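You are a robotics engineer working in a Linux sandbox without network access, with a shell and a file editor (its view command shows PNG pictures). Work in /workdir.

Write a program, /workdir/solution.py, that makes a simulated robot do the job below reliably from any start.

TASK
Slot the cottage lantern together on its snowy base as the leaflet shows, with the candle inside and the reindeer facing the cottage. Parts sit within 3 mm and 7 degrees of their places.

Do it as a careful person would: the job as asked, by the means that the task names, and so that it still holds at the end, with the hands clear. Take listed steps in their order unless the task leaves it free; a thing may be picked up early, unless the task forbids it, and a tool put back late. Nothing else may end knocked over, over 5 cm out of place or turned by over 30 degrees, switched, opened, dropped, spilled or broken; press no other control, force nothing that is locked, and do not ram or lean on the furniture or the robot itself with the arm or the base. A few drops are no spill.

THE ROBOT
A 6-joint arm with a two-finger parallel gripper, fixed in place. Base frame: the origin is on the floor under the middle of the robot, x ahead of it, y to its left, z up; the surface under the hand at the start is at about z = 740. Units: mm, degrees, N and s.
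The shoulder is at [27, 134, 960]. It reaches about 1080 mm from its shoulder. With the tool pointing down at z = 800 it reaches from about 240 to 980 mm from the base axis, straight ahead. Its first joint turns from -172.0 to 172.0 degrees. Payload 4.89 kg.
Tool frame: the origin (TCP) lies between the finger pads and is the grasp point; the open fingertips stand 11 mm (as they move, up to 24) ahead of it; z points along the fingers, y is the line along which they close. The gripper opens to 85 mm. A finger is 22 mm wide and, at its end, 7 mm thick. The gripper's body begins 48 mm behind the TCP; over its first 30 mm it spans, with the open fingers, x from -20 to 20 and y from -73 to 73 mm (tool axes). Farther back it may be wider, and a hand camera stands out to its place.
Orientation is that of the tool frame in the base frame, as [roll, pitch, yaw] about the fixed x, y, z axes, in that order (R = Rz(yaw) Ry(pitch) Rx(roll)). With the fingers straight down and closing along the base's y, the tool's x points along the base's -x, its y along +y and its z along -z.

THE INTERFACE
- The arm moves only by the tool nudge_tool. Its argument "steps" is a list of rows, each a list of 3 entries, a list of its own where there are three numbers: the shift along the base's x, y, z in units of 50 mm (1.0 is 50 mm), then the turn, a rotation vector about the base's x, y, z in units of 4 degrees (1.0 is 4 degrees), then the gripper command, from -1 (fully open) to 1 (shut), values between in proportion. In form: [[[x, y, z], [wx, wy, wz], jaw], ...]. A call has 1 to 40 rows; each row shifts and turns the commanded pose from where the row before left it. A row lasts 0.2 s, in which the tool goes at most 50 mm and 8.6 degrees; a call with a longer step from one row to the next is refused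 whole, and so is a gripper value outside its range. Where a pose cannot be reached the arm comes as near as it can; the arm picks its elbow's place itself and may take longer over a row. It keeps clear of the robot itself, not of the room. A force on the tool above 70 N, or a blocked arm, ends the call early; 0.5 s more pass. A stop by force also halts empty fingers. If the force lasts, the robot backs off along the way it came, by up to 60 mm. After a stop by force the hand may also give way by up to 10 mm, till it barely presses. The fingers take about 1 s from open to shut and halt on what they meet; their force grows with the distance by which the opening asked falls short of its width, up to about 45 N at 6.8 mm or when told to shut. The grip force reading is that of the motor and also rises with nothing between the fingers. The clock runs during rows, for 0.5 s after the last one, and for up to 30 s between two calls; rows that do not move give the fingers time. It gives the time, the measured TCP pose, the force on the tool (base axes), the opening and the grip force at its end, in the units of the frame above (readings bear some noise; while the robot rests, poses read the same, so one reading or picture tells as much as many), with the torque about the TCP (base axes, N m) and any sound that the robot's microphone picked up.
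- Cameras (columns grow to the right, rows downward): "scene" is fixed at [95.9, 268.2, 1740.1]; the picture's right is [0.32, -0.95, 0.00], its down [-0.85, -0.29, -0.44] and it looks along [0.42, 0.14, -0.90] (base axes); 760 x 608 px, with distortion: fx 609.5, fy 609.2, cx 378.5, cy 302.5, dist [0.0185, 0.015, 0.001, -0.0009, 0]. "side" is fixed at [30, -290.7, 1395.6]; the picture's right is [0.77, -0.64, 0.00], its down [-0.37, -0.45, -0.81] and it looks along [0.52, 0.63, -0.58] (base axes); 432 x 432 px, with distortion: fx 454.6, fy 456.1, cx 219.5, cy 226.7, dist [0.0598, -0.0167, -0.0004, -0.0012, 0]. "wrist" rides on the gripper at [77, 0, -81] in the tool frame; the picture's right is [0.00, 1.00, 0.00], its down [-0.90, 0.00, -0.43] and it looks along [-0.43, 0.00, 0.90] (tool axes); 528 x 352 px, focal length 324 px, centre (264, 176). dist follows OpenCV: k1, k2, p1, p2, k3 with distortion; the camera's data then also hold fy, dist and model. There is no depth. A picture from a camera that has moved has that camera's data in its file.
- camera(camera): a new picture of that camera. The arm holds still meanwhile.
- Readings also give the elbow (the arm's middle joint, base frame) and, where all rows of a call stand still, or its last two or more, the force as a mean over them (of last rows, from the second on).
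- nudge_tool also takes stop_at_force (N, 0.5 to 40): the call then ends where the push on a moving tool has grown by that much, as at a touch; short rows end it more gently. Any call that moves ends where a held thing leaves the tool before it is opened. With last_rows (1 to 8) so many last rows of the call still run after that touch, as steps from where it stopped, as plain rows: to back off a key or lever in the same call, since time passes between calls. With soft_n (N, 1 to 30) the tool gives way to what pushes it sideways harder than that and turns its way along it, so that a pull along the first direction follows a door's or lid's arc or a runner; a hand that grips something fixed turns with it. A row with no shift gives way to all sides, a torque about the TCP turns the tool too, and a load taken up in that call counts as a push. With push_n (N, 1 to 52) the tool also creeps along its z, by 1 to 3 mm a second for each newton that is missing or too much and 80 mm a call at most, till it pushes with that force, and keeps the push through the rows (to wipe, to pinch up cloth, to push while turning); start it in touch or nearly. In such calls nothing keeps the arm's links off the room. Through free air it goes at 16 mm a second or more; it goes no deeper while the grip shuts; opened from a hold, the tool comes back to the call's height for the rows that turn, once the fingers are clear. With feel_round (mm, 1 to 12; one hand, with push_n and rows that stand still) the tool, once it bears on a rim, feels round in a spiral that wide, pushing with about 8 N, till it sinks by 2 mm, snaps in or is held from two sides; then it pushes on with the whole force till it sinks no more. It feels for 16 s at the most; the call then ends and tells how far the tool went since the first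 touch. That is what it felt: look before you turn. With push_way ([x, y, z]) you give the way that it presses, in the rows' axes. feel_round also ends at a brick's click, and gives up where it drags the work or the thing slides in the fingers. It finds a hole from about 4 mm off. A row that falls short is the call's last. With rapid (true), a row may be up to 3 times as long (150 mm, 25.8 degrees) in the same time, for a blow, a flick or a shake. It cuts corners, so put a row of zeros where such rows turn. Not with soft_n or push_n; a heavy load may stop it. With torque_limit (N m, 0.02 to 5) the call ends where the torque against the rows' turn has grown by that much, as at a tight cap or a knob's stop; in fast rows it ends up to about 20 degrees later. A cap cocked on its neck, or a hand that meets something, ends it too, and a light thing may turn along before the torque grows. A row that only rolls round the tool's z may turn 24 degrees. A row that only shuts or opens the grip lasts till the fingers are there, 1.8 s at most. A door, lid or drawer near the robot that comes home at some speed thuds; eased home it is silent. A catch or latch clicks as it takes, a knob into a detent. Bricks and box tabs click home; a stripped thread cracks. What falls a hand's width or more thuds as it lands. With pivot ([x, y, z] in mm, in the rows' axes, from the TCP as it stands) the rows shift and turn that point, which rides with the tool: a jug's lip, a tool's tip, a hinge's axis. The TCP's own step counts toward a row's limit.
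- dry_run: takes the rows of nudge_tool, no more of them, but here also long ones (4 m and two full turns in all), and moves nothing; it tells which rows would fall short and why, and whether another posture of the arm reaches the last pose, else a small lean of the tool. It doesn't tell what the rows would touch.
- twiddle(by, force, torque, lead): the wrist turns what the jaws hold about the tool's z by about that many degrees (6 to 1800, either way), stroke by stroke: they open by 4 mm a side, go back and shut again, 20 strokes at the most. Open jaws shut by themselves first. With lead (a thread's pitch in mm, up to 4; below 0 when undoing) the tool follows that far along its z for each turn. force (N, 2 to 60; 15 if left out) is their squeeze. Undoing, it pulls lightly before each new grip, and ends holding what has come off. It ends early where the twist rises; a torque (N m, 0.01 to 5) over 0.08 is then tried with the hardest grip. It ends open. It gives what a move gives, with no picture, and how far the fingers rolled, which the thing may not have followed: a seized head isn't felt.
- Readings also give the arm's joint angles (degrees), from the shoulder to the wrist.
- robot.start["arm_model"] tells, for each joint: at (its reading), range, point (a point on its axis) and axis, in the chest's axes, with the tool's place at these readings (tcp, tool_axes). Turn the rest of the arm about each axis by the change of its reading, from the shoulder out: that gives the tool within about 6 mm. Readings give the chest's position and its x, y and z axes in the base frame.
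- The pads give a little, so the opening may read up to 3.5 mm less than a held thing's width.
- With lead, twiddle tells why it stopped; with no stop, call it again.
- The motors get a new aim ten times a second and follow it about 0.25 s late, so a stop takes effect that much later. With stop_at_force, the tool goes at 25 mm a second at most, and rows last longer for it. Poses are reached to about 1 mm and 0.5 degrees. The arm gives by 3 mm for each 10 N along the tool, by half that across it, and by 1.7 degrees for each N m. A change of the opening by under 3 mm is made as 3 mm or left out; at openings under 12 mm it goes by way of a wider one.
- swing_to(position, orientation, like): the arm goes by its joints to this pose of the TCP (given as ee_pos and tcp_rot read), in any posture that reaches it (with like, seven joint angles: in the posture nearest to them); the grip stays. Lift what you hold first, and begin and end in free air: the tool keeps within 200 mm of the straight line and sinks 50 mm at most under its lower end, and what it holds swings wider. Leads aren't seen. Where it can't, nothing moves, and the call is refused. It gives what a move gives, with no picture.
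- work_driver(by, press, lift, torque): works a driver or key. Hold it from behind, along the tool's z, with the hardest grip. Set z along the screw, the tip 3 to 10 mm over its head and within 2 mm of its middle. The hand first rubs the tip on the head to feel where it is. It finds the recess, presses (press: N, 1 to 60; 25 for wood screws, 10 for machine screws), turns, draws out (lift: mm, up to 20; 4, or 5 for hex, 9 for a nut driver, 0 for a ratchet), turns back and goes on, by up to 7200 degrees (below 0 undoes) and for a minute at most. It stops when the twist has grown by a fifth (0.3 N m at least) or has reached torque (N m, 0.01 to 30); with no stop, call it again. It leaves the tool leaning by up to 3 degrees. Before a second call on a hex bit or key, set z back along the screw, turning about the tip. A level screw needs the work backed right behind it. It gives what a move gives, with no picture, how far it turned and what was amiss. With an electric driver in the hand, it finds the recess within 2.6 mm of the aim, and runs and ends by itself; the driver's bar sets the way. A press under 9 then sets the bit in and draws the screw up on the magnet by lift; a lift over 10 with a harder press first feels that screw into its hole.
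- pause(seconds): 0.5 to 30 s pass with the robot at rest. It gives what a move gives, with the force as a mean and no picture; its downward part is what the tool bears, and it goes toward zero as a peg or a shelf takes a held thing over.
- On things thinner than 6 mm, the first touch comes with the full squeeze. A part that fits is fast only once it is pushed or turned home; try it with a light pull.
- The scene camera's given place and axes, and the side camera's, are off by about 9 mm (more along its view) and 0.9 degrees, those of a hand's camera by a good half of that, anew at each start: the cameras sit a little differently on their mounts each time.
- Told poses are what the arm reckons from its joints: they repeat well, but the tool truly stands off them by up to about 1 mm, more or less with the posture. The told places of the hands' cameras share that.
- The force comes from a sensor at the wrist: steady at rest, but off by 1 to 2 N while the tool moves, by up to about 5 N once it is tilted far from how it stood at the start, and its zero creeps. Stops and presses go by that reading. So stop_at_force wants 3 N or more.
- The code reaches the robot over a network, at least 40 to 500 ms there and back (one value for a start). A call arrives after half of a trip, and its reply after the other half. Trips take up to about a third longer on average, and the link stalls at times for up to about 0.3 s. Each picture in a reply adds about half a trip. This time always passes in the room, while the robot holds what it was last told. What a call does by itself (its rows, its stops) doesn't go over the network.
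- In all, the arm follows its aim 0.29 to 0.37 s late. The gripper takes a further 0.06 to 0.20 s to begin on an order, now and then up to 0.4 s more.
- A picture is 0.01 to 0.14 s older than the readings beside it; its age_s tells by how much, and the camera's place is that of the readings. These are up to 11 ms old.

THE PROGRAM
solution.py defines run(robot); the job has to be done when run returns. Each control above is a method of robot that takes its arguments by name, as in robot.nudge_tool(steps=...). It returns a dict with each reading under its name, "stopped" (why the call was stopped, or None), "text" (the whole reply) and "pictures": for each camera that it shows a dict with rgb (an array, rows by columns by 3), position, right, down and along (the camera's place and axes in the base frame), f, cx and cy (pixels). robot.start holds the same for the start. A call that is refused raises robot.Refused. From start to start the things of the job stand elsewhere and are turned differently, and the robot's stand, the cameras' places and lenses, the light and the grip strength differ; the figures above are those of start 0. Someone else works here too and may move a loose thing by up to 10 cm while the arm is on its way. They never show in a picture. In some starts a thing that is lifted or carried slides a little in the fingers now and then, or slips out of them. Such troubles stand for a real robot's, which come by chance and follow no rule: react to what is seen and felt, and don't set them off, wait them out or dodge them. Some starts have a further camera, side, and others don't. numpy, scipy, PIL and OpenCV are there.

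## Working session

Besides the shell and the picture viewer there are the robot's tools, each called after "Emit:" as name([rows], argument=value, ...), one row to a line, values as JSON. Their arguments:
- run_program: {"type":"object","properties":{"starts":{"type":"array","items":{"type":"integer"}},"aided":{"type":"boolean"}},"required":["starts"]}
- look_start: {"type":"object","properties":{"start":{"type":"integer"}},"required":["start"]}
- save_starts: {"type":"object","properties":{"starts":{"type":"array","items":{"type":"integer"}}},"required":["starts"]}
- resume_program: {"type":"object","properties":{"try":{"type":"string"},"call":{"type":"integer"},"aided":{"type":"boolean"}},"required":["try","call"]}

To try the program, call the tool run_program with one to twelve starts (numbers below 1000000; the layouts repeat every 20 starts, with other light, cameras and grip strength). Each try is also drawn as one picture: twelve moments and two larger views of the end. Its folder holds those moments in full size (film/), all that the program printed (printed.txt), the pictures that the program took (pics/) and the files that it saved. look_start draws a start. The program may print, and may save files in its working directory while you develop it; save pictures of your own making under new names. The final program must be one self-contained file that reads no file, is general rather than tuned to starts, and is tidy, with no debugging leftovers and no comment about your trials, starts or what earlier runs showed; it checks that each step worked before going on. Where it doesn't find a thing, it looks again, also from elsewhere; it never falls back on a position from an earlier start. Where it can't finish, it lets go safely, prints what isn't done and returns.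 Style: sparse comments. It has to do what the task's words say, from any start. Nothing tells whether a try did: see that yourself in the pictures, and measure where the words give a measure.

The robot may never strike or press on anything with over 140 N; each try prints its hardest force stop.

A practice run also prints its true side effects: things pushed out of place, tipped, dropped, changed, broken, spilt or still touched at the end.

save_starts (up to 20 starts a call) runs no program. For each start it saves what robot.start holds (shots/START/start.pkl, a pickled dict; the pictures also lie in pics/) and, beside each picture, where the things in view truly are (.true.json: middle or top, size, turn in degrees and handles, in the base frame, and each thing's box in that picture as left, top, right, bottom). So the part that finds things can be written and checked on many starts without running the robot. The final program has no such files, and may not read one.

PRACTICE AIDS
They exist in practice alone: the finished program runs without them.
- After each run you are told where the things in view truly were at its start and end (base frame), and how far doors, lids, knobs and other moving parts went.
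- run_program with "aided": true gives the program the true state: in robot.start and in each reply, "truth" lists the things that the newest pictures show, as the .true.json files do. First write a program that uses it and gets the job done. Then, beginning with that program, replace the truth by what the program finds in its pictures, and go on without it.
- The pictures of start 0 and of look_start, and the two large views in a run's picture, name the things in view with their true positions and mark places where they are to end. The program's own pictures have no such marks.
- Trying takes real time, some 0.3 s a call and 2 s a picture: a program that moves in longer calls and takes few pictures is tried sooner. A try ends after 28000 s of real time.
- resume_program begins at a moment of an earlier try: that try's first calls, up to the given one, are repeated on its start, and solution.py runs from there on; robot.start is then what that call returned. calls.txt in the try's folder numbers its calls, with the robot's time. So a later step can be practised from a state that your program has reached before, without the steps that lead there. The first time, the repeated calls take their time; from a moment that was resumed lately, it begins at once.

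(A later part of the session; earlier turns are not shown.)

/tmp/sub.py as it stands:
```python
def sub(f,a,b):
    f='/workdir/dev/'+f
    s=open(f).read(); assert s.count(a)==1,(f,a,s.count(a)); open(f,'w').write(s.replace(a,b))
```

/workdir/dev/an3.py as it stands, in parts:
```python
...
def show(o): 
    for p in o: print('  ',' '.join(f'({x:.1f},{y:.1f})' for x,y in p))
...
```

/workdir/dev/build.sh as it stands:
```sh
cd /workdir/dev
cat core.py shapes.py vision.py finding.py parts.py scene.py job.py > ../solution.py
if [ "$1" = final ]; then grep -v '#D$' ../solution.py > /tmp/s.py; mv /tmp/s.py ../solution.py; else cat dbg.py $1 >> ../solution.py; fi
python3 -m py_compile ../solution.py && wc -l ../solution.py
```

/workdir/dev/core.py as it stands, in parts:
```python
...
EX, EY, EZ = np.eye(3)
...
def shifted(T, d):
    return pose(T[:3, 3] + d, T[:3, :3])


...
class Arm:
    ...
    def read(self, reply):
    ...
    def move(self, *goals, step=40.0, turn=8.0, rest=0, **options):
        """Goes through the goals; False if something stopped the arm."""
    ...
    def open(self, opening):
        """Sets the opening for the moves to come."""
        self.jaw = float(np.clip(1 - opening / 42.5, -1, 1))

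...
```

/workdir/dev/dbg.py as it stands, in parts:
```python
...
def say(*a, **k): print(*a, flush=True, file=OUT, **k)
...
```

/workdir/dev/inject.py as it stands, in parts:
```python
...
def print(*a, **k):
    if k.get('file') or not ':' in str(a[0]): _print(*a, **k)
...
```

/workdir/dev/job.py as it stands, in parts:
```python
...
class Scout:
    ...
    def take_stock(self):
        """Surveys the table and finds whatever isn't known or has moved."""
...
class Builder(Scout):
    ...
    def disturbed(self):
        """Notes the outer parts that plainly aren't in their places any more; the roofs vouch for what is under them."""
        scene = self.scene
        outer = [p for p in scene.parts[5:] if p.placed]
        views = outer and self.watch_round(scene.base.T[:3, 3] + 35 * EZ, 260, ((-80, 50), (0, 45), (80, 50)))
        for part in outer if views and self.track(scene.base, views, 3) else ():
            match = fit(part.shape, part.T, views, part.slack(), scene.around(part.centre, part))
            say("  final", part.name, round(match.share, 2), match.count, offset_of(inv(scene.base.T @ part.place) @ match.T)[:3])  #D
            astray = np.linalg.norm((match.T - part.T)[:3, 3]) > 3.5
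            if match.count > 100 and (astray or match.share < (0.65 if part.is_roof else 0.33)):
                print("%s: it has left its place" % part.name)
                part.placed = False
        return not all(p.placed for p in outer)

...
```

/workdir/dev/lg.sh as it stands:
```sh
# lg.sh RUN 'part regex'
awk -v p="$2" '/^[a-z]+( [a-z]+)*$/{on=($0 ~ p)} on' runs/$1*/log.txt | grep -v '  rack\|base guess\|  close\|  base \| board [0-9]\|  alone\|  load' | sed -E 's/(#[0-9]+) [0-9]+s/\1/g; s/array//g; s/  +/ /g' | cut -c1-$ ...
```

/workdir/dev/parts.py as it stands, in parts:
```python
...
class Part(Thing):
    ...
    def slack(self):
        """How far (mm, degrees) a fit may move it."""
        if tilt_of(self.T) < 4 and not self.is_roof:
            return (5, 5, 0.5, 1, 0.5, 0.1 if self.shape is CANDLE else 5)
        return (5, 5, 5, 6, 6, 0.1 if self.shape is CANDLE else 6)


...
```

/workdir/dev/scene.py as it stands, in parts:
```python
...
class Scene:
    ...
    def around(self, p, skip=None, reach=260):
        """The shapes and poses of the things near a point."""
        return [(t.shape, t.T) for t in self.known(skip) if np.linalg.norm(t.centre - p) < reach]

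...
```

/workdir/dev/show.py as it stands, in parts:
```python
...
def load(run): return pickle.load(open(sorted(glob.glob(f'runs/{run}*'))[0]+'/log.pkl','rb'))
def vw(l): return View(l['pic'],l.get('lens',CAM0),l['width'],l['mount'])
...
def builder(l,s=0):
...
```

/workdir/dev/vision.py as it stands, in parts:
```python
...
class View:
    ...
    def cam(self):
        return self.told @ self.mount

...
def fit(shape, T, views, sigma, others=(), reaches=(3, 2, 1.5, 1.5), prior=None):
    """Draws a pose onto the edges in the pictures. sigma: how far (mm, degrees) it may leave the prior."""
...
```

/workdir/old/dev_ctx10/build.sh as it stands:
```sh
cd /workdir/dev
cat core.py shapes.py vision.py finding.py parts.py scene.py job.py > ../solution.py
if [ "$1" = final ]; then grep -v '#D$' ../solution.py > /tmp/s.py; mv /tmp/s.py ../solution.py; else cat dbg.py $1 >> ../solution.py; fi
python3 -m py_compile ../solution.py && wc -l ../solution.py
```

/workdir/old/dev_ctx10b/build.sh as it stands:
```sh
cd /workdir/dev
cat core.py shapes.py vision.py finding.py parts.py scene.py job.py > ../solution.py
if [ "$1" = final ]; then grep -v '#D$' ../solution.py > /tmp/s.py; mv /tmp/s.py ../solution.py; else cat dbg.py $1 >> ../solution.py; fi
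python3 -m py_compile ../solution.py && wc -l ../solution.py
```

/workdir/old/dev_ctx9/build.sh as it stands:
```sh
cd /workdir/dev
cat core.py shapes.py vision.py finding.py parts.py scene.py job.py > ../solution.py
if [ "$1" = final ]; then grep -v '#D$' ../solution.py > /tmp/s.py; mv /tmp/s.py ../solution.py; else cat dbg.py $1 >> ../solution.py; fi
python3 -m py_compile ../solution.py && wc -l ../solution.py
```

View /workdir/v/a.jpg

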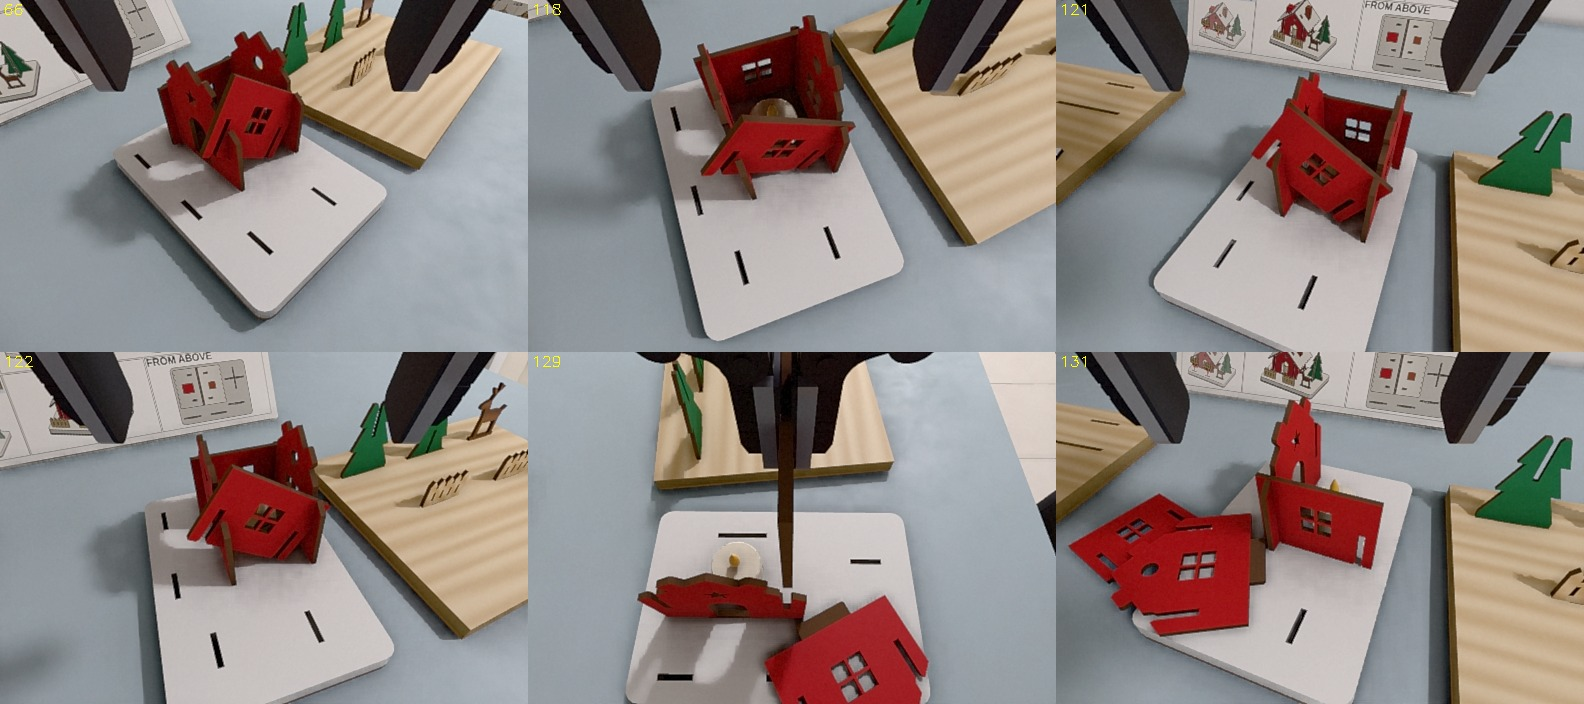

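```bash
cd /workdir; cat > /tmp/a4.py <<'E'
exec(open('/workdir/dev/show.py').read())
for run in ['106','051_start102','051_start103','051_start105','051_start107','048_start96','048_start98','048_start99','048_start100']:
    L=pickle.load(open('/tmp/L106.pkl','rb')) if run=='106' else load(run)[:260]
    i=0; n=0
    while i<len(L)-2 and n<6:
        l=L[i]
        if all(x['tag']==l['tag'] for x in L[i:i+3]) and l['tag'] in ('search','take_stock','disturbed') and 'door gable' in l['placed'] and 'chimney roof' not in l['placed']:
            views=[vw(x) for x in L[i:i+3]]; j=builder(L[i+2],0); sc=j.scene
            v=views[0]; c=v.cam[:3,3]+v.cam[:3,2]*(760-v.cam[2,3])/v.cam[2,2]
            if np.linalg.norm(c-sc.base.centre)<(140 if run=='106' else 90):
                out=[]
                for p in sc.parts[1:5]:
                    if p.placed:
                        m=fit(p.shape,p.T,views,p.slack(),sc.around(p.centre,p)); out.append('%.2f/%d/%.1f'%(m.share,m.count,np.linalg.norm((m.T-p.T)[:3,3])))
                print(run,i,l['tag'][:4],len(l['placed']),*out,flush=True); n+=run!='106'
            i+=3
        else: i+=1
E
python3 /tmp/a4.py
```

```text
106 66 sear 4 0.66/1198/0.4 0.71/1294/0.2 0.61/623/0.4
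106 77 take 4 0.52/995/0.9 0.54/1066/0.3 0.54/704/0.7
106 83 take 4 0.59/951/0.7 0.69/1357/0.5 0.75/725/0.8
106 89 take 4 0.65/874/0.6 0.70/1331/0.5 0.67/709/0.8
106 112 take 4 0.60/1054/0.7 0.60/1173/0.4 0.63/865/0.5
106 118 take 4 0.59/1213/0.2 0.74/1242/0.3 0.67/708/0.5
106 134 sear 5 0.82/894/0.6 0.25/1224/0.8 0.14/755/1.0 0.78/607/0.9
106 145 sear 5 0.80/1104/0.4 0.32/1087/1.3 0.23/762/0.7 0.83/695/0.8
106 171 sear 5 0.68/1052/0.2 0.26/1034/1.5 0.13/673/0.7 0.85/797/0.2
106 191 sear 5 0.79/1128/0.4 0.31/1076/0.9 0.10/747/0.9 0.83/697/0.5
051_start102 47 sear 2 0.82/1456/0.4
051_start102 97 dist 6 0.69/794/1.0 0.68/669/1.0 0.84/171/0.3 0.76/661/1.0
051_start107 56 sear 3 0.74/1244/0.3 0.77/1345/0.4
051_start107 76 dist 6 0.74/835/0.9 0.77/1050/0.7 0.62/508/0.5 0.77/909/0.6
048_start96 144 sear 5 0.68/1078/0.6 0.74/1265/0.6 0.73/758/0.7 0.77/634/1.1
048_start96 187 dist 6 0.57/702/0.8 0.68/780/0.8 0.55/250/0.9 0.70/627/0.8
048_start98 49 sear 2 0.55/1360/0.5
048_start99 130 dist 6 0.67/760/0.8 0.72/719/0.9 0.75/188/0.7 0.76/606/1.1
048_start100 98 dist 6 0.72/838/0.6 0.65/614/0.7 0.68/208/0.3 0.72/623/0.9
048_start100 110 dist 6 0.71/840/0.7 0.65/601/0.9 0.70/198/0.4 0.70/632/0.8
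```

```bash
cd /workdir; cat runs/04[3-8]*/log.txt runs/051_start10[23457]/log.txt | grep "  final" | grep -v roof | sed -E 's/.*final ([a-z ]+) ([0-9.]+) ([0-9]+).*/\2 \3 \1/' | awk '$2>100' | sort -n | head -6; python3 - <<'E'
exec(open('/tmp/sub.py').read())
sub('job.py','''        """Notes the outer parts that plainly aren't in their places any more; the roofs vouch for what is under them."""
        scene = self.scene
        outer = [p for p in scene.parts[5:] if p.placed]
''','''        """Notes the parts that plainly aren't in their places any more; two roofs vouch for what is under them."""
        scene = self.scene
        roofed = all(p.placed for p in scene.parts if p.is_roof)
        outer = [p for p in scene.parts[5 if roofed else 1:] if p.placed]
''')
sub('job.py','0.65 if part.is_roof else 0.33','0.65 if part.is_roof else 0.4')
E
cat >> /tmp/x.txt <<'E'
E
python3 dev/resume.py 051_start106 127 'none' "
def build2(self):
    build(self); parts = self.scene.parts; self.disturbed()
    for _ in range(9):
        p = next(p for p in parts if not p.placed)
        if p is parts[7]: return
        say('\n' + p.name); self.install(p)
Builder.build = build2; PATIENCE = 4"; bash dev/build.sh x5.py
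```

```text
0.6 410 tabbed fir half
0.62 415 tabbed fir half
0.63 419 tabbed fir half
0.64 426 tabbed fir half
0.65 415 tabbed fir half
0.66 509 pointed fir half
call ['524', '1367.6', 's', 'camera']
1828 ../solution.py
```

Emit:
resume_program(try="051_start106", call=524, aided=true)

```text
start 106: the program ran to its end; ended at 2192 s after 386 calls; force stops 0; side effects: none; picture: runs/052_start106/film.png
truly, at the start (base frame, mm): snowy base middle [629.0, 247.0, 748.0], turned 179.0 degrees; battery candle middle [549.0, -99.0, 781.0], turned -178.0 degrees; door gable middle [728.0, 539.0, 796.0], turned -86.0 degrees; window gable middle [720.0, 668.0, 796.0], turned -86.0 degrees; side wall middle [668.0, 665.0, 772.0], turned -86.0 degrees; side wall middle [676.0, 535.0, 772.0], turned -86.0 degrees; dormer roof middle [546.0, 694.0, 766.0], turned -69.0 degrees; chimney roof middle [551.0, 512.0, 772.0], turned 112.0 degrees; tabbed fir half middle [709.0, 92.0, 787.0], turned -84.0 degrees; pointed fir half middle [717.0, 5.0, 789.0], turned -84.0 degrees; reindeer middle [726.0, -80.0, 783.0], turned -84.0 degrees; picket fence middle [643.0, 47.0, 764.0], turned -84.0 degrees; picket fence middle [653.0, -52.0, 764.0], turned -84.0 degrees; garden board middle [648.0, -2.0, 747.0], turned -84.0 degrees
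truly, at the end (base frame, mm): snowy base middle [629.0, 248.0, 748.0], turned 179.0 degrees; battery candle middle [661.0, 230.0, 770.0], turned 31.0 degrees; door gable middle [662.0, 261.0, 797.0], turned -1.0 degrees; window gable middle [660.0, 197.0, 797.0], turned -1.0 degrees; side wall middle [623.0, 230.0, 785.0], turned 89.0 degrees; side wall middle [699.0, 229.0, 785.0], turned 89.0 degrees; dormer roof middle [700.0, 229.0, 832.0], turned 179.0 degrees; chimney roof middle [619.0, 230.0, 837.0], turned 179.0 degrees; tabbed fir half middle [709.0, 92.0, 787.0], turned -84.0 degrees; pointed fir half middle [717.0, 5.0, 789.0], turned -84.0 degrees; reindeer middle [726.0, -80.0, 783.0], turned -84.0 degrees; picket fence middle [643.0, 47.0, 764.0], turned -84.0 degrees; picket fence middle [653.0, -52.0, 764.0], turned -84.0 degrees; garden board middle [648.0, -2.0, 747.0], turned -84.0 degrees; cottage lantern leaflet middle [965.0, 338.0, 873.0], turned -88.0 degrees
window gable: it has left its place
left wall: it has left its place
placed 7 clock 2189
```

```bash
cd /workdir; cat runs/052_start106/log.txt | grep -v '  rack\|base guess\|  close\| board [0-9]\|  alone\|  load\|  out \|  base \|  near\|  grip\|  sight' | sed -E 's/(#[0-9]+) [0-9]+s/\1/g; s/array//g; s/  +/ /g' | cut -c1-120 | head -70
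```

```text
 final door gable 0.85 1297 [-0.4 -0.1 0.2]
 final window gable 0.2 1264 [ 0.8 0.1 -0.5]
 final left wall 0.17 678 [0.9 1.6 0.5]

window gable
#12 #13 #14 spot [582. 294. 748.3] window gable 0.86/1349
 found window gable [595.4 270.2 758.2 -88.1 -21.9 21.8] 90 ('err', ([ 0.1, -0.3, 0.2]), 90)
 final door gable 0.84 1334 [-0.3 -0.1 0.2]
 pinch False [ 0. -0.9 -1.4] [-0.1 0.6 -2. ] [ 0. 0. -2.2]
 seat (0, 0) [-0.3 -0.6 21. -0.2 0.2 -0.2] -> [-0. -0.1 3. -0.2 0.1 -0.2] F [-0.7 -1. 2.2] True

left wall
#26 #27 #28 spot [696. 234. 748.3] left wall 0.44/570
 spot [633. 231. 748.3] left wall 0.00/0
 spot [720. 126. 748.3] left wall 0.31/1014
 spot [699.2 228.8 748.3] left wall 0.43/620
 spot [699.2 228.8 793.3] left wall 0.29/949
 spot [699.2 228.8 833.3] left wall 0.31/1135
#37 #38 #39 spot [594. 378. 748.3] left wall 0.88/1325
 found left wall [592.9 355.6 742.4 -89.3 12.5 -12.5] 90 ('err', ([-0.1, -0.3, 0.5]), 90)
 final door gable 0.85 1419 [-0.3 -0.1 0.1]
 final window gable 0.79 1401 [0.5 0. 0. ]
 pinch False [ 0.5 -1. 0.3] [-0.2 -1.1 -1.2] [ 0. 0. -2.2]
 rest 1 True (([664.3, 694.1, 786.1, 72.1, -67.4, 72.1]), 50)
 seat (0, 0) [20.1 0. 0.3 -0. -0.1 -0.3] -> [-0.7 -0.1 -0.4 -0. 0.1 0.1] F [ 0.8 -1.9 1.6] True
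 final door gable 0.85 1409 [-0.3 0. 0.3]
 final window gable 0.82 1393 [ 0.4 -0. 0.3]
#55 rest 1 True (([666.2, 665.1, 744.3, 0. , -0. , -86.2]), 45)
 seat (0, 0) [ 0.5 -0.7 20.6 -0.3 -0.2 0. ] -> [-0.2 -1.3 10.2 -0.3 -0. 0. ] F [-0.9 -0.7 2.2] True
 seat (0, 4) [-0.5 4.5 27.3 0. 0.2 0. ] -> [-0.4 4.5 10.4 0. 0.3 0. ] F [-1. -0.5 2.2] True
 seat (0, 0) [-0.4 -0.7 26.7 0. 0.2 0. ] -> [-0.1 0.1 -1.5 0.1 0.4 -0.1] F [-1.3 -0.7 5.6] False
 final door gable 0.85 1410 [-0.3 -0.2 0.3]
 final window gable 0.8 1402 [ 0.3 -0. 0.3]
 seat (0, 0) [ 0.8 0.8 68.1 0.1 -0.1 -0.1] -> [-0.1 0.4 -0. 0.2 0. -0. ] F [-0.3 -0.8 -0.1] True

right wall
 seat (0, 0) [ 0.6 0.7 68.7 -0. -0.3 -0. ] -> [ 0. 0.5 0.5 -0. -0. 0.1] F [-0.8 -0.8 0. ] True

dormer roof
 tabs [[-15.83, 31.78, 3.17], [-15.85, -32.38, 3.17]]
 miss 0.59 528 [-0.04, 0.26, 0.18] 0
 miss 0.53 528 [-0.01, 0.23, 0.19] -0.4261055633385959
 miss 0.58 535 [0.23, -0.31, 0.13] -0.8105048410823126
 miss 0.58 519 [0.1, 0.07, 0.16] -0.3035104684767935
 seat 0 [-0.1 0.1 0.4 -0. -0.2 0.1] F [ 3.1 -0.6 7.5] False

chimney roof
 tabs [[-15.8, -31.31, 3.15], [-15.9, 32.69, 3.09]]
 miss 0.71 438 [0.27, -0.14, -0.77] 0
 seat 0 [-1.7 -0.2 7. -0.7 -0. 0.1] F [-1.4 -0.7 2.2] True
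 tabs [[-16.2, -31.7, 2.9], [-15.87, 32.22, 3.12]]
 miss 0.73 458 [0.19, 0.2, 0.52] 0
 seat 0.4 [-0.2 1.1 8.3 0. 0.1 0.5] F [-0.7 -1. 2.1] True
 tabs [[-16.23, -31.81, 2.88], [-15.98, 32.05, 3.03]]
 miss 0.7 452 [0.06, -0.5, 0.59] 0
 miss 0.7 462 [0.0, -0.08, 0.5] 0.7817708987289066
 seat -0.4 [-0.5 -1.1 0.1 0.1 0.1 0.2] F [-0.9 -1.3 3. ] True
```

```bash
cd /workdir; rm -rf old/dev_ctx10c; cp -r dev old/dev_ctx10c; bash dev/build.sh final; grep -n "say(\|#D\|pickle\|truth\|INJECT" solution.py; awk 'length>130' solution.py | wc -l; diff old/solution_final2.py solution.py | grep '^>' | cut -c3-; cp solution.py old/solution_final3.py
```

```text
1749 ../solution.py
0
def find_at(shape, spot, views, others, gap, home):
    """The best match of a part near the spot, where it may also stand cocked in its home.
    gap tells how far a pose floats or is sunk into things."""
        if np.linalg.norm((home[:3, 3] - spot)[:2]) < 50:
            cocked = hunt(shape, shifted(home, 8 * EZ), view, (14, 0, 10, 0, 40, 0), others)
            rough += [fit(shape, T, views, sigma, others, (4, 3)) for T in cocked]
        self.placed, self.pushes = False, []
        fingers = hand.points[hand.points[:, 2] > -20]
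        def gap(tool, shifts):
            return min(hand.distance(shifted(tool, d), P).min() for d in shifts)

        tried = [way for at, way in part.pushes if np.linalg.norm(at - part.centre) < 8]
        ways = [way for way in map(heading, range(0, 360, 20)) if all(way @ other < 0.99 for other in tried)]
        for way in sorted(ways, key=merit, reverse=True)[:9]:
                    H = fingers @ (axes @ R).T
                            and gap(tool, np.outer((0, 20, 40), EZ)) > 2 and gap(tool, np.outer((10, 15, 20), way)) < -1
    def watch_spot(self, spot, distance):
        """Pictures from three sides, each moved round as far as it takes to see past what stands before the spot."""
        def merit(side, wish):
            cam = looking(spot, distance, *wish)
            fresh = all(cam[:3, 2] @ view.cam[:3, 2] < 0.9 for view in views)
            return fresh + min(unhidden(cam[:3, 3], P, others).mean(), 0.8) - np.abs(wrap(wish - side)) @ [0.002, 0.005]

        P, others, views = spot + [(x, y, 22) for x in (-15, 0, 15) for y in (-15, 0, 15)], self.scene.around(spot), []
        for side in np.add(SIDES[(self.surveys - 1) % 3], (bearing(spot), 0)):
            wishes = side + list(itertools.product(range(-180, 180, 15), (0, -10, 15)))
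            views += filter(None, [self.watch(spot, distance, sorted(wishes, key=lambda wish: -merit(side, wish)))])
        return views

                self.identify(missing, spot, self.watch_spot(spot, 270))
        matches = [find_at(p.shape, spot, views, scene.around(spot), functools.partial(scene.gap, p), scene.base.T @ p.place)
                   for p in parts]
            views = self.watch_spot(site, 300)
        part.pushes.append((part.centre, way))
        """Notes the parts that plainly aren't in their places any more; two roofs vouch for what is under them."""
        roofed = all(p.placed for p in scene.parts if p.is_roof)
        outer = [p for p in scene.parts[5 if roofed else 1:] if p.placed]
            if match.count > 100 and (astray or match.share < (0.65 if part.is_roof else 0.4)):
```

Emit:
run_program(starts=[124,125,126,127,128,129,130,131,132,133], aided=false)

```text
start 124: the program ran to its end; ended at 962 s after 428 calls; force stops 0; side effects: none; picture: runs/053_start124/film.png
truly, at the start (base frame, mm): snowy base middle [435.0, 373.0, 748.0], turned -30.0 degrees; battery candle middle [363.0, 55.0, 766.0], turned 172.0 degrees; door gable middle [574.0, 641.0, 796.0], turned -82.0 degrees; window gable middle [556.0, 770.0, 796.0], turned -82.0 degrees; side wall middle [504.0, 763.0, 772.0], turned -82.0 degrees; side wall middle [522.0, 634.0, 772.0], turned -82.0 degrees; dormer roof middle [396.0, 730.0, 766.0], turned -91.0 degrees; chimney roof middle [395.0, 591.0, 772.0], turned -150.0 degrees; tabbed fir half middle [595.0, 181.0, 787.0], turned -91.0 degrees; pointed fir half middle [594.0, 93.0, 789.0], turned -91.0 degrees; reindeer middle [592.0, 8.0, 783.0], turned -91.0 degrees; picket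 fence middle [525.0, 145.0, 764.0], turned -91.0 degrees; picket fence middle [523.0, 45.0, 764.0], turned -91.0 degrees
truly, at the end (base frame, mm): snowy base middle [435.0, 373.0, 748.0], turned -30.0 degrees; battery candle middle [417.0, 405.0, 770.0], turned 123.0 degrees; door gable middle [400.0, 377.0, 797.0], turned -30.0 degrees; window gable middle [432.0, 432.0, 797.0], turned -30.0 degrees; side wall middle [449.0, 386.0, 785.0], turned 60.0 degrees; side wall middle [383.0, 424.0, 785.0], turned 60.0 degrees; dormer roof middle [383.0, 424.0, 832.0], turned -30.0 degrees; chimney roof middle [453.0, 383.0, 837.0], turned -30.0 degrees; tabbed fir half middle [507.0, 364.0, 788.0], turned -30.0 degrees; pointed fir half middle [508.0, 364.0, 802.0], turned 60.0 degrees; reindeer middle [467.0, 311.0, 784.0], turned -31.0 degrees; picket fence middle [346.0, 360.0, 765.0], turned 150.0 degrees; picket fence middle [410.0, 322.0, 765.0], turned -30.0 degrees; garden board middle [524.0, 95.0, 747.0], turned -91.0 degrees; cottage lantern leaflet middle [765.0, 341.0, 873.0], turned -91.0 degrees; wall board middle [484.0, 694.0, 747.0], turned -82.0 degrees

start 125: the program ran to its end; ended at 896 s after 418 calls; force stops 0; side effects: none; picture: runs/053_start125/film.png
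truly, at the start (base frame, mm): snowy base middle [569.0, 296.0, 748.0], turned 12.0 degrees; battery candle middle [559.0, -89.0, 781.0], turned -153.0 degrees; door gable middle [614.0, 552.0, 796.0], turned -88.0 degrees; window gable middle [609.0, 682.0, 796.0], turned -88.0 degrees; side wall middle [557.0, 680.0, 772.0], turned -88.0 degrees; side wall middle [562.0, 550.0, 772.0], turned -88.0 degrees; dormer roof middle [452.0, 664.0, 766.0], turned -7.0 degrees; chimney roof middle [490.0, 538.0, 772.0], turned -2.0 degrees; tabbed fir half middle [620.0, 118.0, 787.0], turned -90.0 degrees; pointed fir half middle [620.0, 30.0, 789.0], turned -90.0 degrees; reindeer middle [620.0, -55.0, 783.0], turned -90.0 degrees; picket fence middle [550.0, 80.0, 764.0], turned -90.0 degrees; picket fence middle [550.0, -20.0, 764.0], turned -90.0 degrees; wall board middle [529.0, 614.0, 747.0], turned -88.0 degrees
truly, at the end (base frame, mm): snowy base middle [569.0, 296.0, 748.0], turned 12.0 degrees; battery candle middle [534.0, 308.0, 770.0], turned -91.0 degrees; door gable middle [540.0, 276.0, 797.0], turned 12.0 degrees; window gable middle [527.0, 339.0, 797.0], turned 12.0 degrees; side wall middle [571.0, 315.0, 785.0], turned 102.0 degrees; side wall middle [497.0, 300.0, 786.0], turned 102.0 degrees; dormer roof middle [496.0, 300.0, 832.0], turned 12.0 degrees; chimney roof middle [575.0, 316.0, 837.0], turned 12.0 degrees; tabbed fir half middle [629.0, 337.0, 788.0], turned 12.0 degrees; pointed fir half middle [629.0, 338.0, 802.0], turned 102.0 degrees; reindeer middle [635.0, 271.0, 784.0], turned 12.0 degrees; picket fence middle [512.0, 227.0, 765.0], turned -168.0 degrees; picket fence middle [584.0, 242.0, 765.0], turned -168.0 degrees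; garden board middle [550.0, 30.0, 747.0], turned -90.0 degrees; cottage lantern leaflet middle [859.0, 368.0, 873.0], turned -101.0 degrees; wall board middle [529.0, 614.0, 747.0], turned -88.0 degrees

start 126: the program ran to its end; ended at 946 s after 444 calls; force stops 0; side effects: none; picture: runs/053_start126/film.png
truly, at the start (base frame, mm): snowy base middle [629.0, 247.0, 748.0], turned 179.0 degrees; battery candle middle [549.0, -99.0, 781.0], turned -178.0 degrees; door gable middle [728.0, 539.0, 796.0], turned -86.0 degrees; window gable middle [720.0, 668.0, 796.0], turned -86.0 degrees; side wall middle [668.0, 665.0, 772.0], turned -86.0 degrees; side wall middle [676.0, 535.0, 772.0], turned -86.0 degrees; dormer roof middle [546.0, 694.0, 766.0], turned -69.0 degrees; chimney roof middle [551.0, 512.0, 772.0], turned 112.0 degrees; tabbed fir half middle [709.0, 92.0, 787.0], turned -84.0 degrees; pointed fir half middle [717.0, 5.0, 789.0], turned -84.0 degrees; reindeer middle [726.0, -80.0, 783.0], turned -84.0 degrees; picket fence middle [643.0, 47.0, 764.0], turned -84.0 degrees; picket fence middle [653.0, -52.0, 764.0], turned -84.0 degrees; garden board middle [648.0, -2.0, 747.0], turned -84.0 degrees
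truly, at the end (base frame, mm): snowy base middle [629.0, 247.0, 748.0], turned 179.0 degrees; battery candle middle [661.0, 229.0, 770.0], turned 143.0 degrees; door gable middle [661.0, 261.0, 797.0], turned -1.0 degrees; window gable middle [660.0, 197.0, 797.0], turned 0.0 degrees; side wall middle [623.0, 229.0, 785.0], turned -91.0 degrees; side wall middle [699.0, 229.0, 785.0], turned -91.0 degrees; dormer roof middle [699.0, 228.0, 832.0], turned 179.0 degrees; chimney roof middle [618.0, 229.0, 837.0], turned 179.0 degrees; tabbed fir half middle [561.0, 220.0, 788.0], turned -1.0 degrees; pointed fir half middle [562.0, 221.0, 802.0], turned -91.0 degrees; reindeer middle [571.0, 286.0, 784.0], turned 179.0 degrees; picket fence middle [700.0, 302.0, 765.0], turned -1.0 degrees; picket fence middle [626.0, 303.0, 765.0], turned 180.0 degrees; garden board middle [648.0, -2.0, 747.0], turned -84.0 degrees; cottage lantern leaflet middle [965.0, 338.0, 873.0], turned -88.0 degrees

start 127: the program ran to its end; ended at 1103 s after 479 calls; force stops 0; side effects: none; picture: runs/053_start127/film.png
truly, at the start (base frame, mm): snowy base middle [625.0, 181.0, 748.0], turned 156.0 degrees; battery candle middle [860.0, -172.0, 758.0], turned 92.0 degrees; door gable middle [782.0, 491.0, 796.0], turned -82.0 degrees; window gable middle [764.0, 620.0, 796.0], turned -82.0 degrees; side wall middle [713.0, 613.0, 772.0], turned -82.0 degrees; side wall middle [730.0, 484.0, 772.0], turned -82.0 degrees; dormer roof middle [603.0, 582.0, 766.0], turned -126.0 degrees; chimney roof middle [649.0, 472.0, 772.0], turned -82.0 degrees; tabbed fir half middle [760.0, -4.0, 787.0], turned -88.0 degrees; pointed fir half middle [762.0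, -92.0, 789.0], turned -88.0 degrees; reindeer middle [764.0, -177.0, 783.0], turned -88.0 degrees; picket fence middle [691.0, -44.0, 764.0], turned -88.0 degrees; picket fence middle [693.0, -144.0, 764.0], turned -88.0 degrees; garden board middle [692.0, -94.0, 747.0], turned -88.0 degrees
truly, at the end (base frame, mm): snowy base middle [625.0, 181.0, 748.0], turned 156.0 degrees; battery candle middle [647.0, 152.0, 770.0], turned -99.0 degrees; door gable middle [660.0, 181.0, 797.0], turned 156.0 degrees; window gable middle [634.0, 122.0, 797.0], turned 156.0 degrees; side wall middle [613.0, 167.0, 785.0], turned -114.0 degrees; side wall middle [682.0, 136.0, 785.0], turned -114.0 degrees; dormer roof middle [682.0, 136.0, 832.0], turned 156.0 degrees; chimney roof middle [608.0, 169.0, 837.0], turned 156.0 degrees; tabbed fir half middle [553.0, 183.0, 788.0], turned 156.0 degrees; pointed fir half middle [553.0, 183.0, 802.0], turned -114.0 degrees; reindeer middle [587.0, 240.0, 784.0], turned 156.0 degrees; picket fence middle [712.0, 204.0, 765.0], turned -24.0 degrees; picket fence middle [644.0, 234.0, 765.0], turned 156.0 degrees; garden board middle [692.0, -94.0, 747.0], turned -88.0 degrees; cottage lantern leaflet middle [1006.0, 246.0, 873.0], turned -90.0 degrees
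candle: it slipped out of the fingers

start 128: the program ran to its end; ended at 1060 s after 459 calls; force stops 0; side effects: none; picture: runs/053_start128/film.png
truly, at the start (base frame, mm): snowy base middle [698.0, 165.0, 748.0], turned 107.0 degrees; battery candle middle [735.0, -166.0, 781.0], turned -9.0 degrees; door gable middle [764.0, 388.0, 796.0], turned -92.0 degrees; window gable middle [768.0, 518.0, 796.0], turned -92.0 degrees; side wall middle [716.0, 520.0, 772.0], turned -92.0 degrees; side wall middle [712.0, 390.0, 772.0], turned -92.0 degrees; dormer roof middle [612.0, 530.0, 766.0], turned -103.0 degrees; chimney roof middle [630.0, 391.0, 772.0], turned -92.0 degrees; tabbed fir half middle [788.0, -46.0, 787.0], turned -100.0 degrees; pointed fir half middle [773.0, -133.0, 789.0], turned -100.0 degrees; reindeer middle [759.0, -217.0, 783.0], turned -100.0 degrees; picket fence middle [713.0, -72.0, 764.0], turned -100.0 degrees; picket fence middle [696.0, -170.0, 764.0], turned -100.0 degrees; garden board middle [704.0, -121.0, 747.0], turned -100.0 degrees
truly, at the end (base frame, mm): snowy base middle [698.0, 165.0, 748.0], turned 107.0 degrees; battery candle middle [689.0, 129.0, 770.0], turned 113.0 degrees; door gable middle [720.0, 138.0, 797.0], turned 107.0 degrees; window gable middle [659.0, 120.0, 797.0], turned 107.0 degrees; side wall middle [678.0, 165.0, 785.0], turned 17.0 degrees; side wall middle [701.0, 93.0, 785.0], turned 17.0 degrees; dormer roof middle [701.0, 92.0, 832.0], turned 107.0 degrees; chimney roof middle [677.0, 169.0, 837.0], turned 107.0 degrees; tabbed fir half middle [651.0, 221.0, 788.0], turned 107.0 degrees; pointed fir half middle [651.0, 220.0, 802.0], turned 17.0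 degrees; reindeer middle [717.0, 232.0, 784.0], turned 106.0 degrees; picket fence middle [771.0, 113.0, 765.0], turned -73.0 degrees; picket fence middle [750.0, 185.0, 765.0], turned -73.0 degrees; garden board middle [704.0, -121.0, 747.0], turned -100.0 degrees; cottage lantern leaflet middle [1018.0, 244.0, 873.0], turned -73.0 degrees; wall board middle [684.0, 456.0, 747.0], turned -92.0 degrees
tabbed fir half: it slipped out of the fingers

start 129: the program ran to its end; ended at 897 s after 421 calls; force stops 0; side effects: none; picture: runs/053_start129/film.png
truly, at the start (base frame, mm): snowy base middle [463.0, 347.0, 748.0], turned -81.0 degrees; battery candle middle [507.0, 19.0, 781.0], turned -85.0 degrees; door gable middle [636.0, 594.0, 796.0], turned -88.0 degrees; window gable middle [633.0, 724.0, 796.0], turned -88.0 degrees; side wall middle [581.0, 723.0, 772.0], turned -88.0 degrees; side wall middle [584.0, 593.0, 772.0], turned -88.0 degrees; dormer roof middle [462.0, 752.0, 766.0], turned -139.0 degrees; chimney roof middle [400.0, 585.0, 765.0], turned -5.0 degrees; tabbed fir half middle [648.0, 140.0, 787.0], turned -95.0 degrees; pointed fir half middle [641.0, 52.0, 789.0], turned -95.0 degrees; reindeer middle [635.0, -33.0, 783.0], turned -95.0 degrees; picket fence middle [576.0, 107.0, 764.0], turned -95.0 degrees; picket fence middle [568.0, 8.0, 764.0], turned -95.0 degrees; garden board middle [572.0, 57.0, 747.0], turned -95.0 degrees; cottage lantern leaflet middle [876.0, 398.0, 873.0], turned -108.0 degrees
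truly, at the end (base frame, mm): snowy base middle [464.0, 347.0, 748.0], turned -81.0 degrees; battery candle middle [476.0, 382.0, 770.0], turned -13.0 degrees; door gable middle [445.0, 377.0, 797.0], turned -81.0 degrees; window gable middle [508.0, 387.0, 797.0], turned -81.0 degrees; side wall middle [483.0, 345.0, 785.0], turned 10.0 degrees; side wall middle [470.0, 420.0, 785.0], turned 9.0 degrees; dormer roof middle [471.0, 420.0, 832.0], turned -81.0 degrees; chimney roof middle [483.0, 340.0, 837.0], turned -81.0 degrees; tabbed fir half middle [502.0, 286.0, 788.0], turned -81.0 degrees; pointed fir half middle [503.0, 286.0, 802.0], turned 10.0 degrees; reindeer middle [436.0, 283.0, 784.0], turned -81.0 degrees; picket fence middle [397.0, 407.0, 765.0], turned 99.0 degrees; picket fence middle [409.0, 334.0, 765.0], turned -81.0 degrees; garden board middle [572.0, 57.0, 747.0], turned -94.0 degrees; cottage lantern leaflet middle [876.0, 398.0, 873.0], turned -108.0 degrees; wall board middle [553.0, 657.0, 747.0], turned -88.0 degrees

start 130: the program ran to its end; ended at 1743 s after 766 calls; force stops 0; side effects: none; picture: runs/053_start130/film.png
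truly, at the start (base frame, mm): snowy base middle [539.0, 265.0, 748.0], turned 45.0 degrees; battery candle middle [647.0, -126.0, 781.0], turned 154.0 degrees; door gable middle [632.0, 485.0, 796.0], turned -90.0 degrees; window gable middle [632.0, 615.0, 796.0], turned -90.0 degrees; side wall middle [580.0, 615.0, 772.0], turned -90.0 degrees; side wall middle [580.0, 485.0, 772.0], turned -90.0 degrees; dormer roof middle [486.0, 650.0, 766.0], turned 18.0 degrees; chimney roof middle [395.0, 470.0, 757.0], turned -177.0 degrees; tabbed fir half middle [608.0, 63.0, 787.0], turned -90.0 degrees; pointed fir half middle [608.0, -25.0, 789.0], turned -90.0 degrees; reindeer middle [608.0, -110.0, 783.0], turned -90.0 degrees; picket fence middle [538.0, 25.0, 764.0], turned -90.0 degrees; picket fence middle [538.0, -75.0, 764.0], turned -90.0 degrees; wall board middle [550.0, 550.0, 747.0], turned -90.0 degrees
truly, at the end (base frame, mm): snowy base middle [539.0, 266.0, 748.0], turned 45.0 degrees; battery candle middle [503.0, 256.0, 770.0], turned -136.0 degrees; door gable middle [526.0, 233.0, 797.0], turned 45.0 degrees; window gable middle [481.0, 278.0, 797.0], turned 45.0 degrees; side wall middle [530.0, 282.0, 785.0], turned 135.0 degrees; side wall middle [477.0, 229.0, 786.0], turned 135.0 degrees; dormer roof middle [476.0, 229.0, 832.0], turned 45.0 degrees; chimney roof middle [534.0, 286.0, 837.0], turned 45.0 degrees; tabbed fir half middle [567.0, 333.0, 788.0], turned 45.0 degrees; pointed fir half middle [568.0, 333.0, 802.0], turned 135.0 degrees; reindeer middle [608.0, 281.0, 784.0], turned 45.0 degrees; picket fence middle [529.0, 176.0, 765.0], turned -135.0 degrees; picket fence middle [581.0, 229.0, 765.0], turned 45.0 degrees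; garden board middle [537.0, -25.0, 747.0], turned -90.0 degrees; cottage lantern leaflet middle [859.0, 267.0, 873.0], turned -106.0 degrees; wall board middle [548.0, 550.0, 747.0], turned -90.0 degrees
left wall: it slipped out of the fingers
left wall: it slipped out of the fingers
dormer roof: it isn't where it was

start 131: the program ran to its end; ended at 203 s after 101 calls; force stops 0; side effects: none; picture: runs/053_start131/film.png
truly, at the start (base frame, mm): snowy base middle [517.0, 320.0, 748.0], turned -22.0 degrees; battery candle middle [343.0, 16.0, 766.0], turned 3.0 degrees; door gable middle [585.0, 576.0, 796.0], turned -80.0 degrees; window gable middle [562.0, 704.0, 796.0], turned -80.0 degrees; side wall middle [511.0, 694.0, 772.0], turned -80.0 degrees; side wall middle [534.0, 566.0, 772.0], turned -80.0 degrees; dormer roof middle [390.0, 652.0, 766.0], turned -77.0 degrees; chimney roof middle [453.0, 550.0, 772.0], turned -80.0 degrees; tabbed fir half middle [589.0, 102.0, 787.0], turned -88.0 degrees; pointed fir half middle [592.0, 14.0, 789.0], turned -88.0 degrees; reindeer middle [595.0, -71.0, 783.0], turned -88.0 degrees; picket fence middle [520.0, 61.0, 764.0], turned -88.0 degrees; picket fence middle [524.0, -38.0, 764.0], turned -88.0 degrees; garden board middle [522.0, 11.0, 747.0], turned -88.0 degrees; cottage lantern leaflet middle [764.0, 359.0, 873.0], turned -91.0 degrees
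truly, at the end (base frame, mm): snowy base middle [517.0, 320.0, 748.0], turned -22.0 degrees; battery candle middle [343.0, 16.0, 766.0], turned 3.0 degrees; door gable middle [585.0, 576.0, 796.0], turned -80.0 degrees; window gable middle [562.0, 704.0, 796.0], turned -80.0 degrees; side wall middle [511.0, 694.0, 772.0], turned -80.0 degrees; side wall middle [534.0, 566.0, 772.0], turned -80.0 degrees; dormer roof middle [390.0, 652.0, 766.0], turned -77.0 degrees; chimney roof middle [453.0, 550.0, 772.0], turned -80.0 degrees; tabbed fir half middle [589.0, 102.0, 787.0], turned -88.0 degrees; pointed fir half middle [592.0, 14.0, 789.0], turned -88.0 degrees; reindeer middle [595.0, -71.0, 783.0], turned -88.0 degrees; picket fence middle [520.0, 61.0, 764.0], turned -88.0 degrees; picket fence middle [524.0, -38.0, 764.0], turned -88.0 degrees; cottage lantern leaflet middle [764.0, 359.0, 873.0], turned -91.0 degrees; garden board middle [522.0, 11.0, 747.0], turned -88.0 degrees; wall board middle [493.0, 625.0, 747.0], turned -80.0 degrees
Stopped: the garden board wasn't found. Not in place: candle, door gable, window gable, left wall, right wall, dormer roof, chimney roof, tabbed fir half, pointed fir half, reindeer, left fence, right fence.

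start 132: the program ran to its end; ended at 963 s after 449 calls; force stops 0; side effects: none; picture: runs/053_start132/film.png
truly, at the start (base frame, mm): snowy base middle [497.0, 295.0, 748.0], turned 25.0 degrees; battery candle middle [441.0, -52.0, 781.0], turned -167.0 degrees; door gable middle [582.0, 535.0, 796.0], turned -90.0 degrees; window gable middle [582.0, 665.0, 796.0], turned -90.0 degrees; side wall middle [530.0, 665.0, 772.0], turned -90.0 degrees; side wall middle [530.0, 535.0, 772.0], turned -90.0 degrees; dormer roof middle [356.0, 672.0, 761.0], turned 51.0 degrees; chimney roof middle [405.0, 513.0, 772.0], turned -165.0 degrees; tabbed fir half middle [610.0, 89.0, 787.0], turned -102.0 degrees; pointed fir half middle [592.0, 3.0, 789.0], turned -102.0 degrees; reindeer middle [575.0, -80.0, 783.0], turned -102.0 degrees; picket fence middle [534.0, 66.0, 764.0], turned -102.0 degrees; picket fence middle [514.0, -32.0, 764.0], turned -102.0 degrees; wall board middle [500.0, 600.0, 747.0], turned -90.0 degrees
truly, at the end (base frame, mm): snowy base middle [497.0, 295.0, 748.0], turned 25.0 degrees; battery candle middle [461.0, 298.0, 770.0], turned 103.0 degrees; door gable middle [474.0, 269.0, 797.0], turned 25.0 degrees; window gable middle [447.0, 327.0, 797.0], turned 25.0 degrees; side wall middle [495.0, 314.0, 785.0], turned 115.0 degrees; side wall middle [426.0, 282.0, 785.0], turned 115.0 degrees; dormer roof middle [426.0, 281.0, 832.0], turned 25.0 degrees; chimney roof middle [499.0, 316.0, 837.0], turned 25.0 degrees; tabbed fir half middle [546.0, 349.0, 788.0], turned 25.0 degrees; pointed fir half middle [547.0, 349.0, 802.0], turned 115.0 degrees; reindeer middle [567.0, 285.0, 784.0], turned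 25.0 degrees; picket fence middle [458.0, 215.0, 765.0], turned -155.0 degrees; picket fence middle [525.0, 246.0, 765.0], turned -155.0 degrees; garden board middle [525.0, 17.0, 747.0], turned -102.0 degrees; cottage lantern leaflet middle [804.0, 247.0, 873.0], turned -96.0 degrees; wall board middle [500.0, 600.0, 747.0], turned -90.0 degrees

start 133: the program ran to its end; ended at 999 s after 421 calls; force stops 0; side effects: none; picture: runs/053_start133/film.png
truly, at the start (base frame, mm): snowy base middle [576.0, 132.0, 748.0], turned -171.0 degrees; battery candle middle [743.0, -212.0, 766.0], turned -116.0 degrees; door gable middle [682.0, 385.0, 796.0], turned -90.0 degrees; window gable middle [682.0, 515.0, 796.0], turned -90.0 degrees; side wall middle [630.0, 515.0, 772.0], turned -90.0 degrees; side wall middle [630.0, 385.0, 772.0], turned -90.0 degrees; dormer roof middle [515.0, 549.0, 766.0], turned 154.0 degrees; chimney roof middle [537.0, 410.0, 772.0], turned 119.0 degrees; tabbed fir half middle [666.0, -24.0, 787.0], turned -91.0 degrees; pointed fir half middle [664.0, -112.0, 789.0], turned -91.0 degrees; reindeer middle [662.0, -197.0, 783.0], turned -91.0 degrees; picket fence middle [595.0, -61.0, 764.0], turned -91.0 degrees; picket fence middle [593.0, -161.0, 764.0], turned -91.0 degrees; garden board middle [594.0, -111.0, 747.0], turned -91.0 degrees
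truly, at the end (base frame, mm): snowy base middle [576.0, 132.0, 748.0], turned -171.0 degrees; battery candle middle [611.0, 118.0, 770.0], turned 84.0 degrees; door gable middle [605.0, 150.0, 797.0], turned 9.0 degrees; window gable middle [615.0, 87.0, 797.0], turned 9.0 degrees; side wall middle [573.0, 113.0, 786.0], turned -81.0 degrees; side wall middle [648.0, 124.0, 785.0], turned -81.0 degrees; dormer roof middle [649.0, 124.0, 832.0], turned -171.0 degrees; chimney roof middle [568.0, 112.0, 837.0], turned -171.0 degrees; tabbed fir half middle [514.0, 93.0, 788.0], turned 9.0 degrees; pointed fir half middle [514.0, 93.0, 802.0], turned -81.0 degrees; reindeer middle [512.0, 160.0, 784.0], turned -171.0 degrees; picket fence middle [637.0, 198.0, 765.0], turned 8.0 degrees; picket fence middle [563.0, 186.0, 765.0], turned -171.0 degrees; garden board middle [595.0, -111.0, 747.0], turned -91.0 degrees; cottage lantern leaflet middle [879.0, 208.0, 873.0], turned -74.0 degrees; wall board middle [600.0, 450.0, 747.0], turned -90.0 degrees
```

```bash
cd /workdir; cat > dev/x4.py <<'E'

def build(self):
    self.arm.move(shifted(self.arm.aim, EZ * max(0, 1070 - self.arm.aim[2, 3])))
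    for tries_left in (2, 1, 0):
        try:
            self.take_stock(); break
        except Trouble as e:
            say('TROUBLE', e)
    for t in self.scene.things:
        if t.T is None: print('MISSING', t.name)
Builder.build = build
E
bash dev/build.sh x4.py; sed -n '/^class Table/,/^def directions/p' dev/finding.py
```

```text
1814 ../solution.py
class Table:
    """The table's height, its hue (the commonest one in a survey) and the outline of what has that hue."""

    def __init__(self, views, z):
        self.z = z
        hues = np.vstack([tones(v)[~v.covered([])][::7, :2] for v in views])
        counts, *bins = np.histogram2d(*hues.T, 100, [(-1, 1)] * 2)
        i, j = np.unravel_index(ndimage.gaussian_filter(counts, 1.5).argmax(), counts.shape)
        self.hue = np.array([bins[0][i], bins[1][j]]) + 0.01
        labels = ndimage.label(ndimage.binary_opening(self.filled(views, z) < -0.3, np.ones((13, 13))))[0]
        sizes = np.bincount(labels.ravel())
        sizes[0] = 0
        self.outline = cv2.convexHull(np.float32(GRID[sizes[labels] > 0.2 * sizes.max()]))[:, 0]
        cells = np.int32((self.outline - GRID[0, 0]) / CELL)[:, ::-1].copy()
        self.inside = CELL * ndimage.distance_transform_edt(cv2.fillConvexPoly(np.zeros(labels.shape), cells, 1))

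    def filled(self, views, z):
        """A map that is -1 on the bare table, 1 on other things and 0 where nothing was seen."""
        images = [np.clip((np.abs(tones(v)[..., :2] - self.hue).max(2) - 0.12) / 0.04, -1, 1) for v in views]
        return mean_map(views, images, [~v.covered([]) for v in views], z)

    def scan(self, shape, height, views, yaws, keep):
        """Level poses of a thing whose outline, at this height, stands out best from the table."""
        z = self.z + height
        filled = self.filled(views, z) * (self.inside > 0)
        footprint = np.array(box(0, 15, 420, 30) if shape is LEAFLET else shape.solids[0].loops[0])
        half, found = int(np.linalg.norm(footprint, axis=1).max() / CELL) + 8, []
        for yaw in yaws:
            cells = (footprint @ rot(EZ * yaw)[:2, :2].T / CELL + half)[:, ::-1]
            inside = cv2.fillPoly(np.zeros((2 * half + 1,) * 2, np.float32), [np.int32(np.round(cells * 16))], 1, shift=4)
            scores = cv2.filter2D(filled, -1, inside - 0.9 * cv2.GaussianBlur(inside, (0, 0), 3), borderType=cv2.BORDER_CONSTANT)
            found += [(score, pose((*p, z), rot(EZ * yaw))) for score, p in peaks(scores, 9, 4)]
        best = []
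        for _, T in sorted(found, key=lambda f: -f[0]):
            twins = (np.linalg.norm((T - S)[:3, 3]) < 15 and abs(wrap(yaw_of(T) - yaw_of(S))) < 9 for S in best)
            if len(best) < keep and not any(twins):
                best.append(T)
        return best

    def strange(self, view, surfaces, things):
        """The pixels that differ from the surface they should show, and those that could be judged."""
        tone = tones(view)
        odd, judged = np.zeros((2, *tone.shape[:2]), bool)
        for slabs in [[]] + surfaces:
            outlines = [apply(s.T, s.shape.solids[0].corners() * (1, 1, 0)) for s in slabs]
            area = view.mask(outlines or [divided(np.insert(self.outline, 2, self.z, 1), 10)], -4)
            area &= ~view.covered([(t.shape, t.T) for t in things if t not in slabs])
            if area.sum() > 400:
                d = tone - np.median(tone[area], axis=0)
                odd |= area & ((np.abs(d[..., :2]) > 0.17).any(2) | (d[..., 2] < -0.7))
                judged |= area
        return ndimage.binary_opening(odd, np.ones((3, 3))), judged

    def spots(self, views, surfaces, things):
        """Places where something unknown lies, the plainest first."""
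        share = mean_map(views, *zip(*(self.strange(v, surfaces, things) for v in views)), self.z + 18)
        share = cv2.GaussianBlur(share * np.float32(np.clip(self.inside / 40 - 0.5, 0, 1)), (0, 0), 22 / CELL)
        return [np.r_[p, self.z + 8] for s, p in peaks(share, 21, 12) if s > 0.015]


def directions(step):
```

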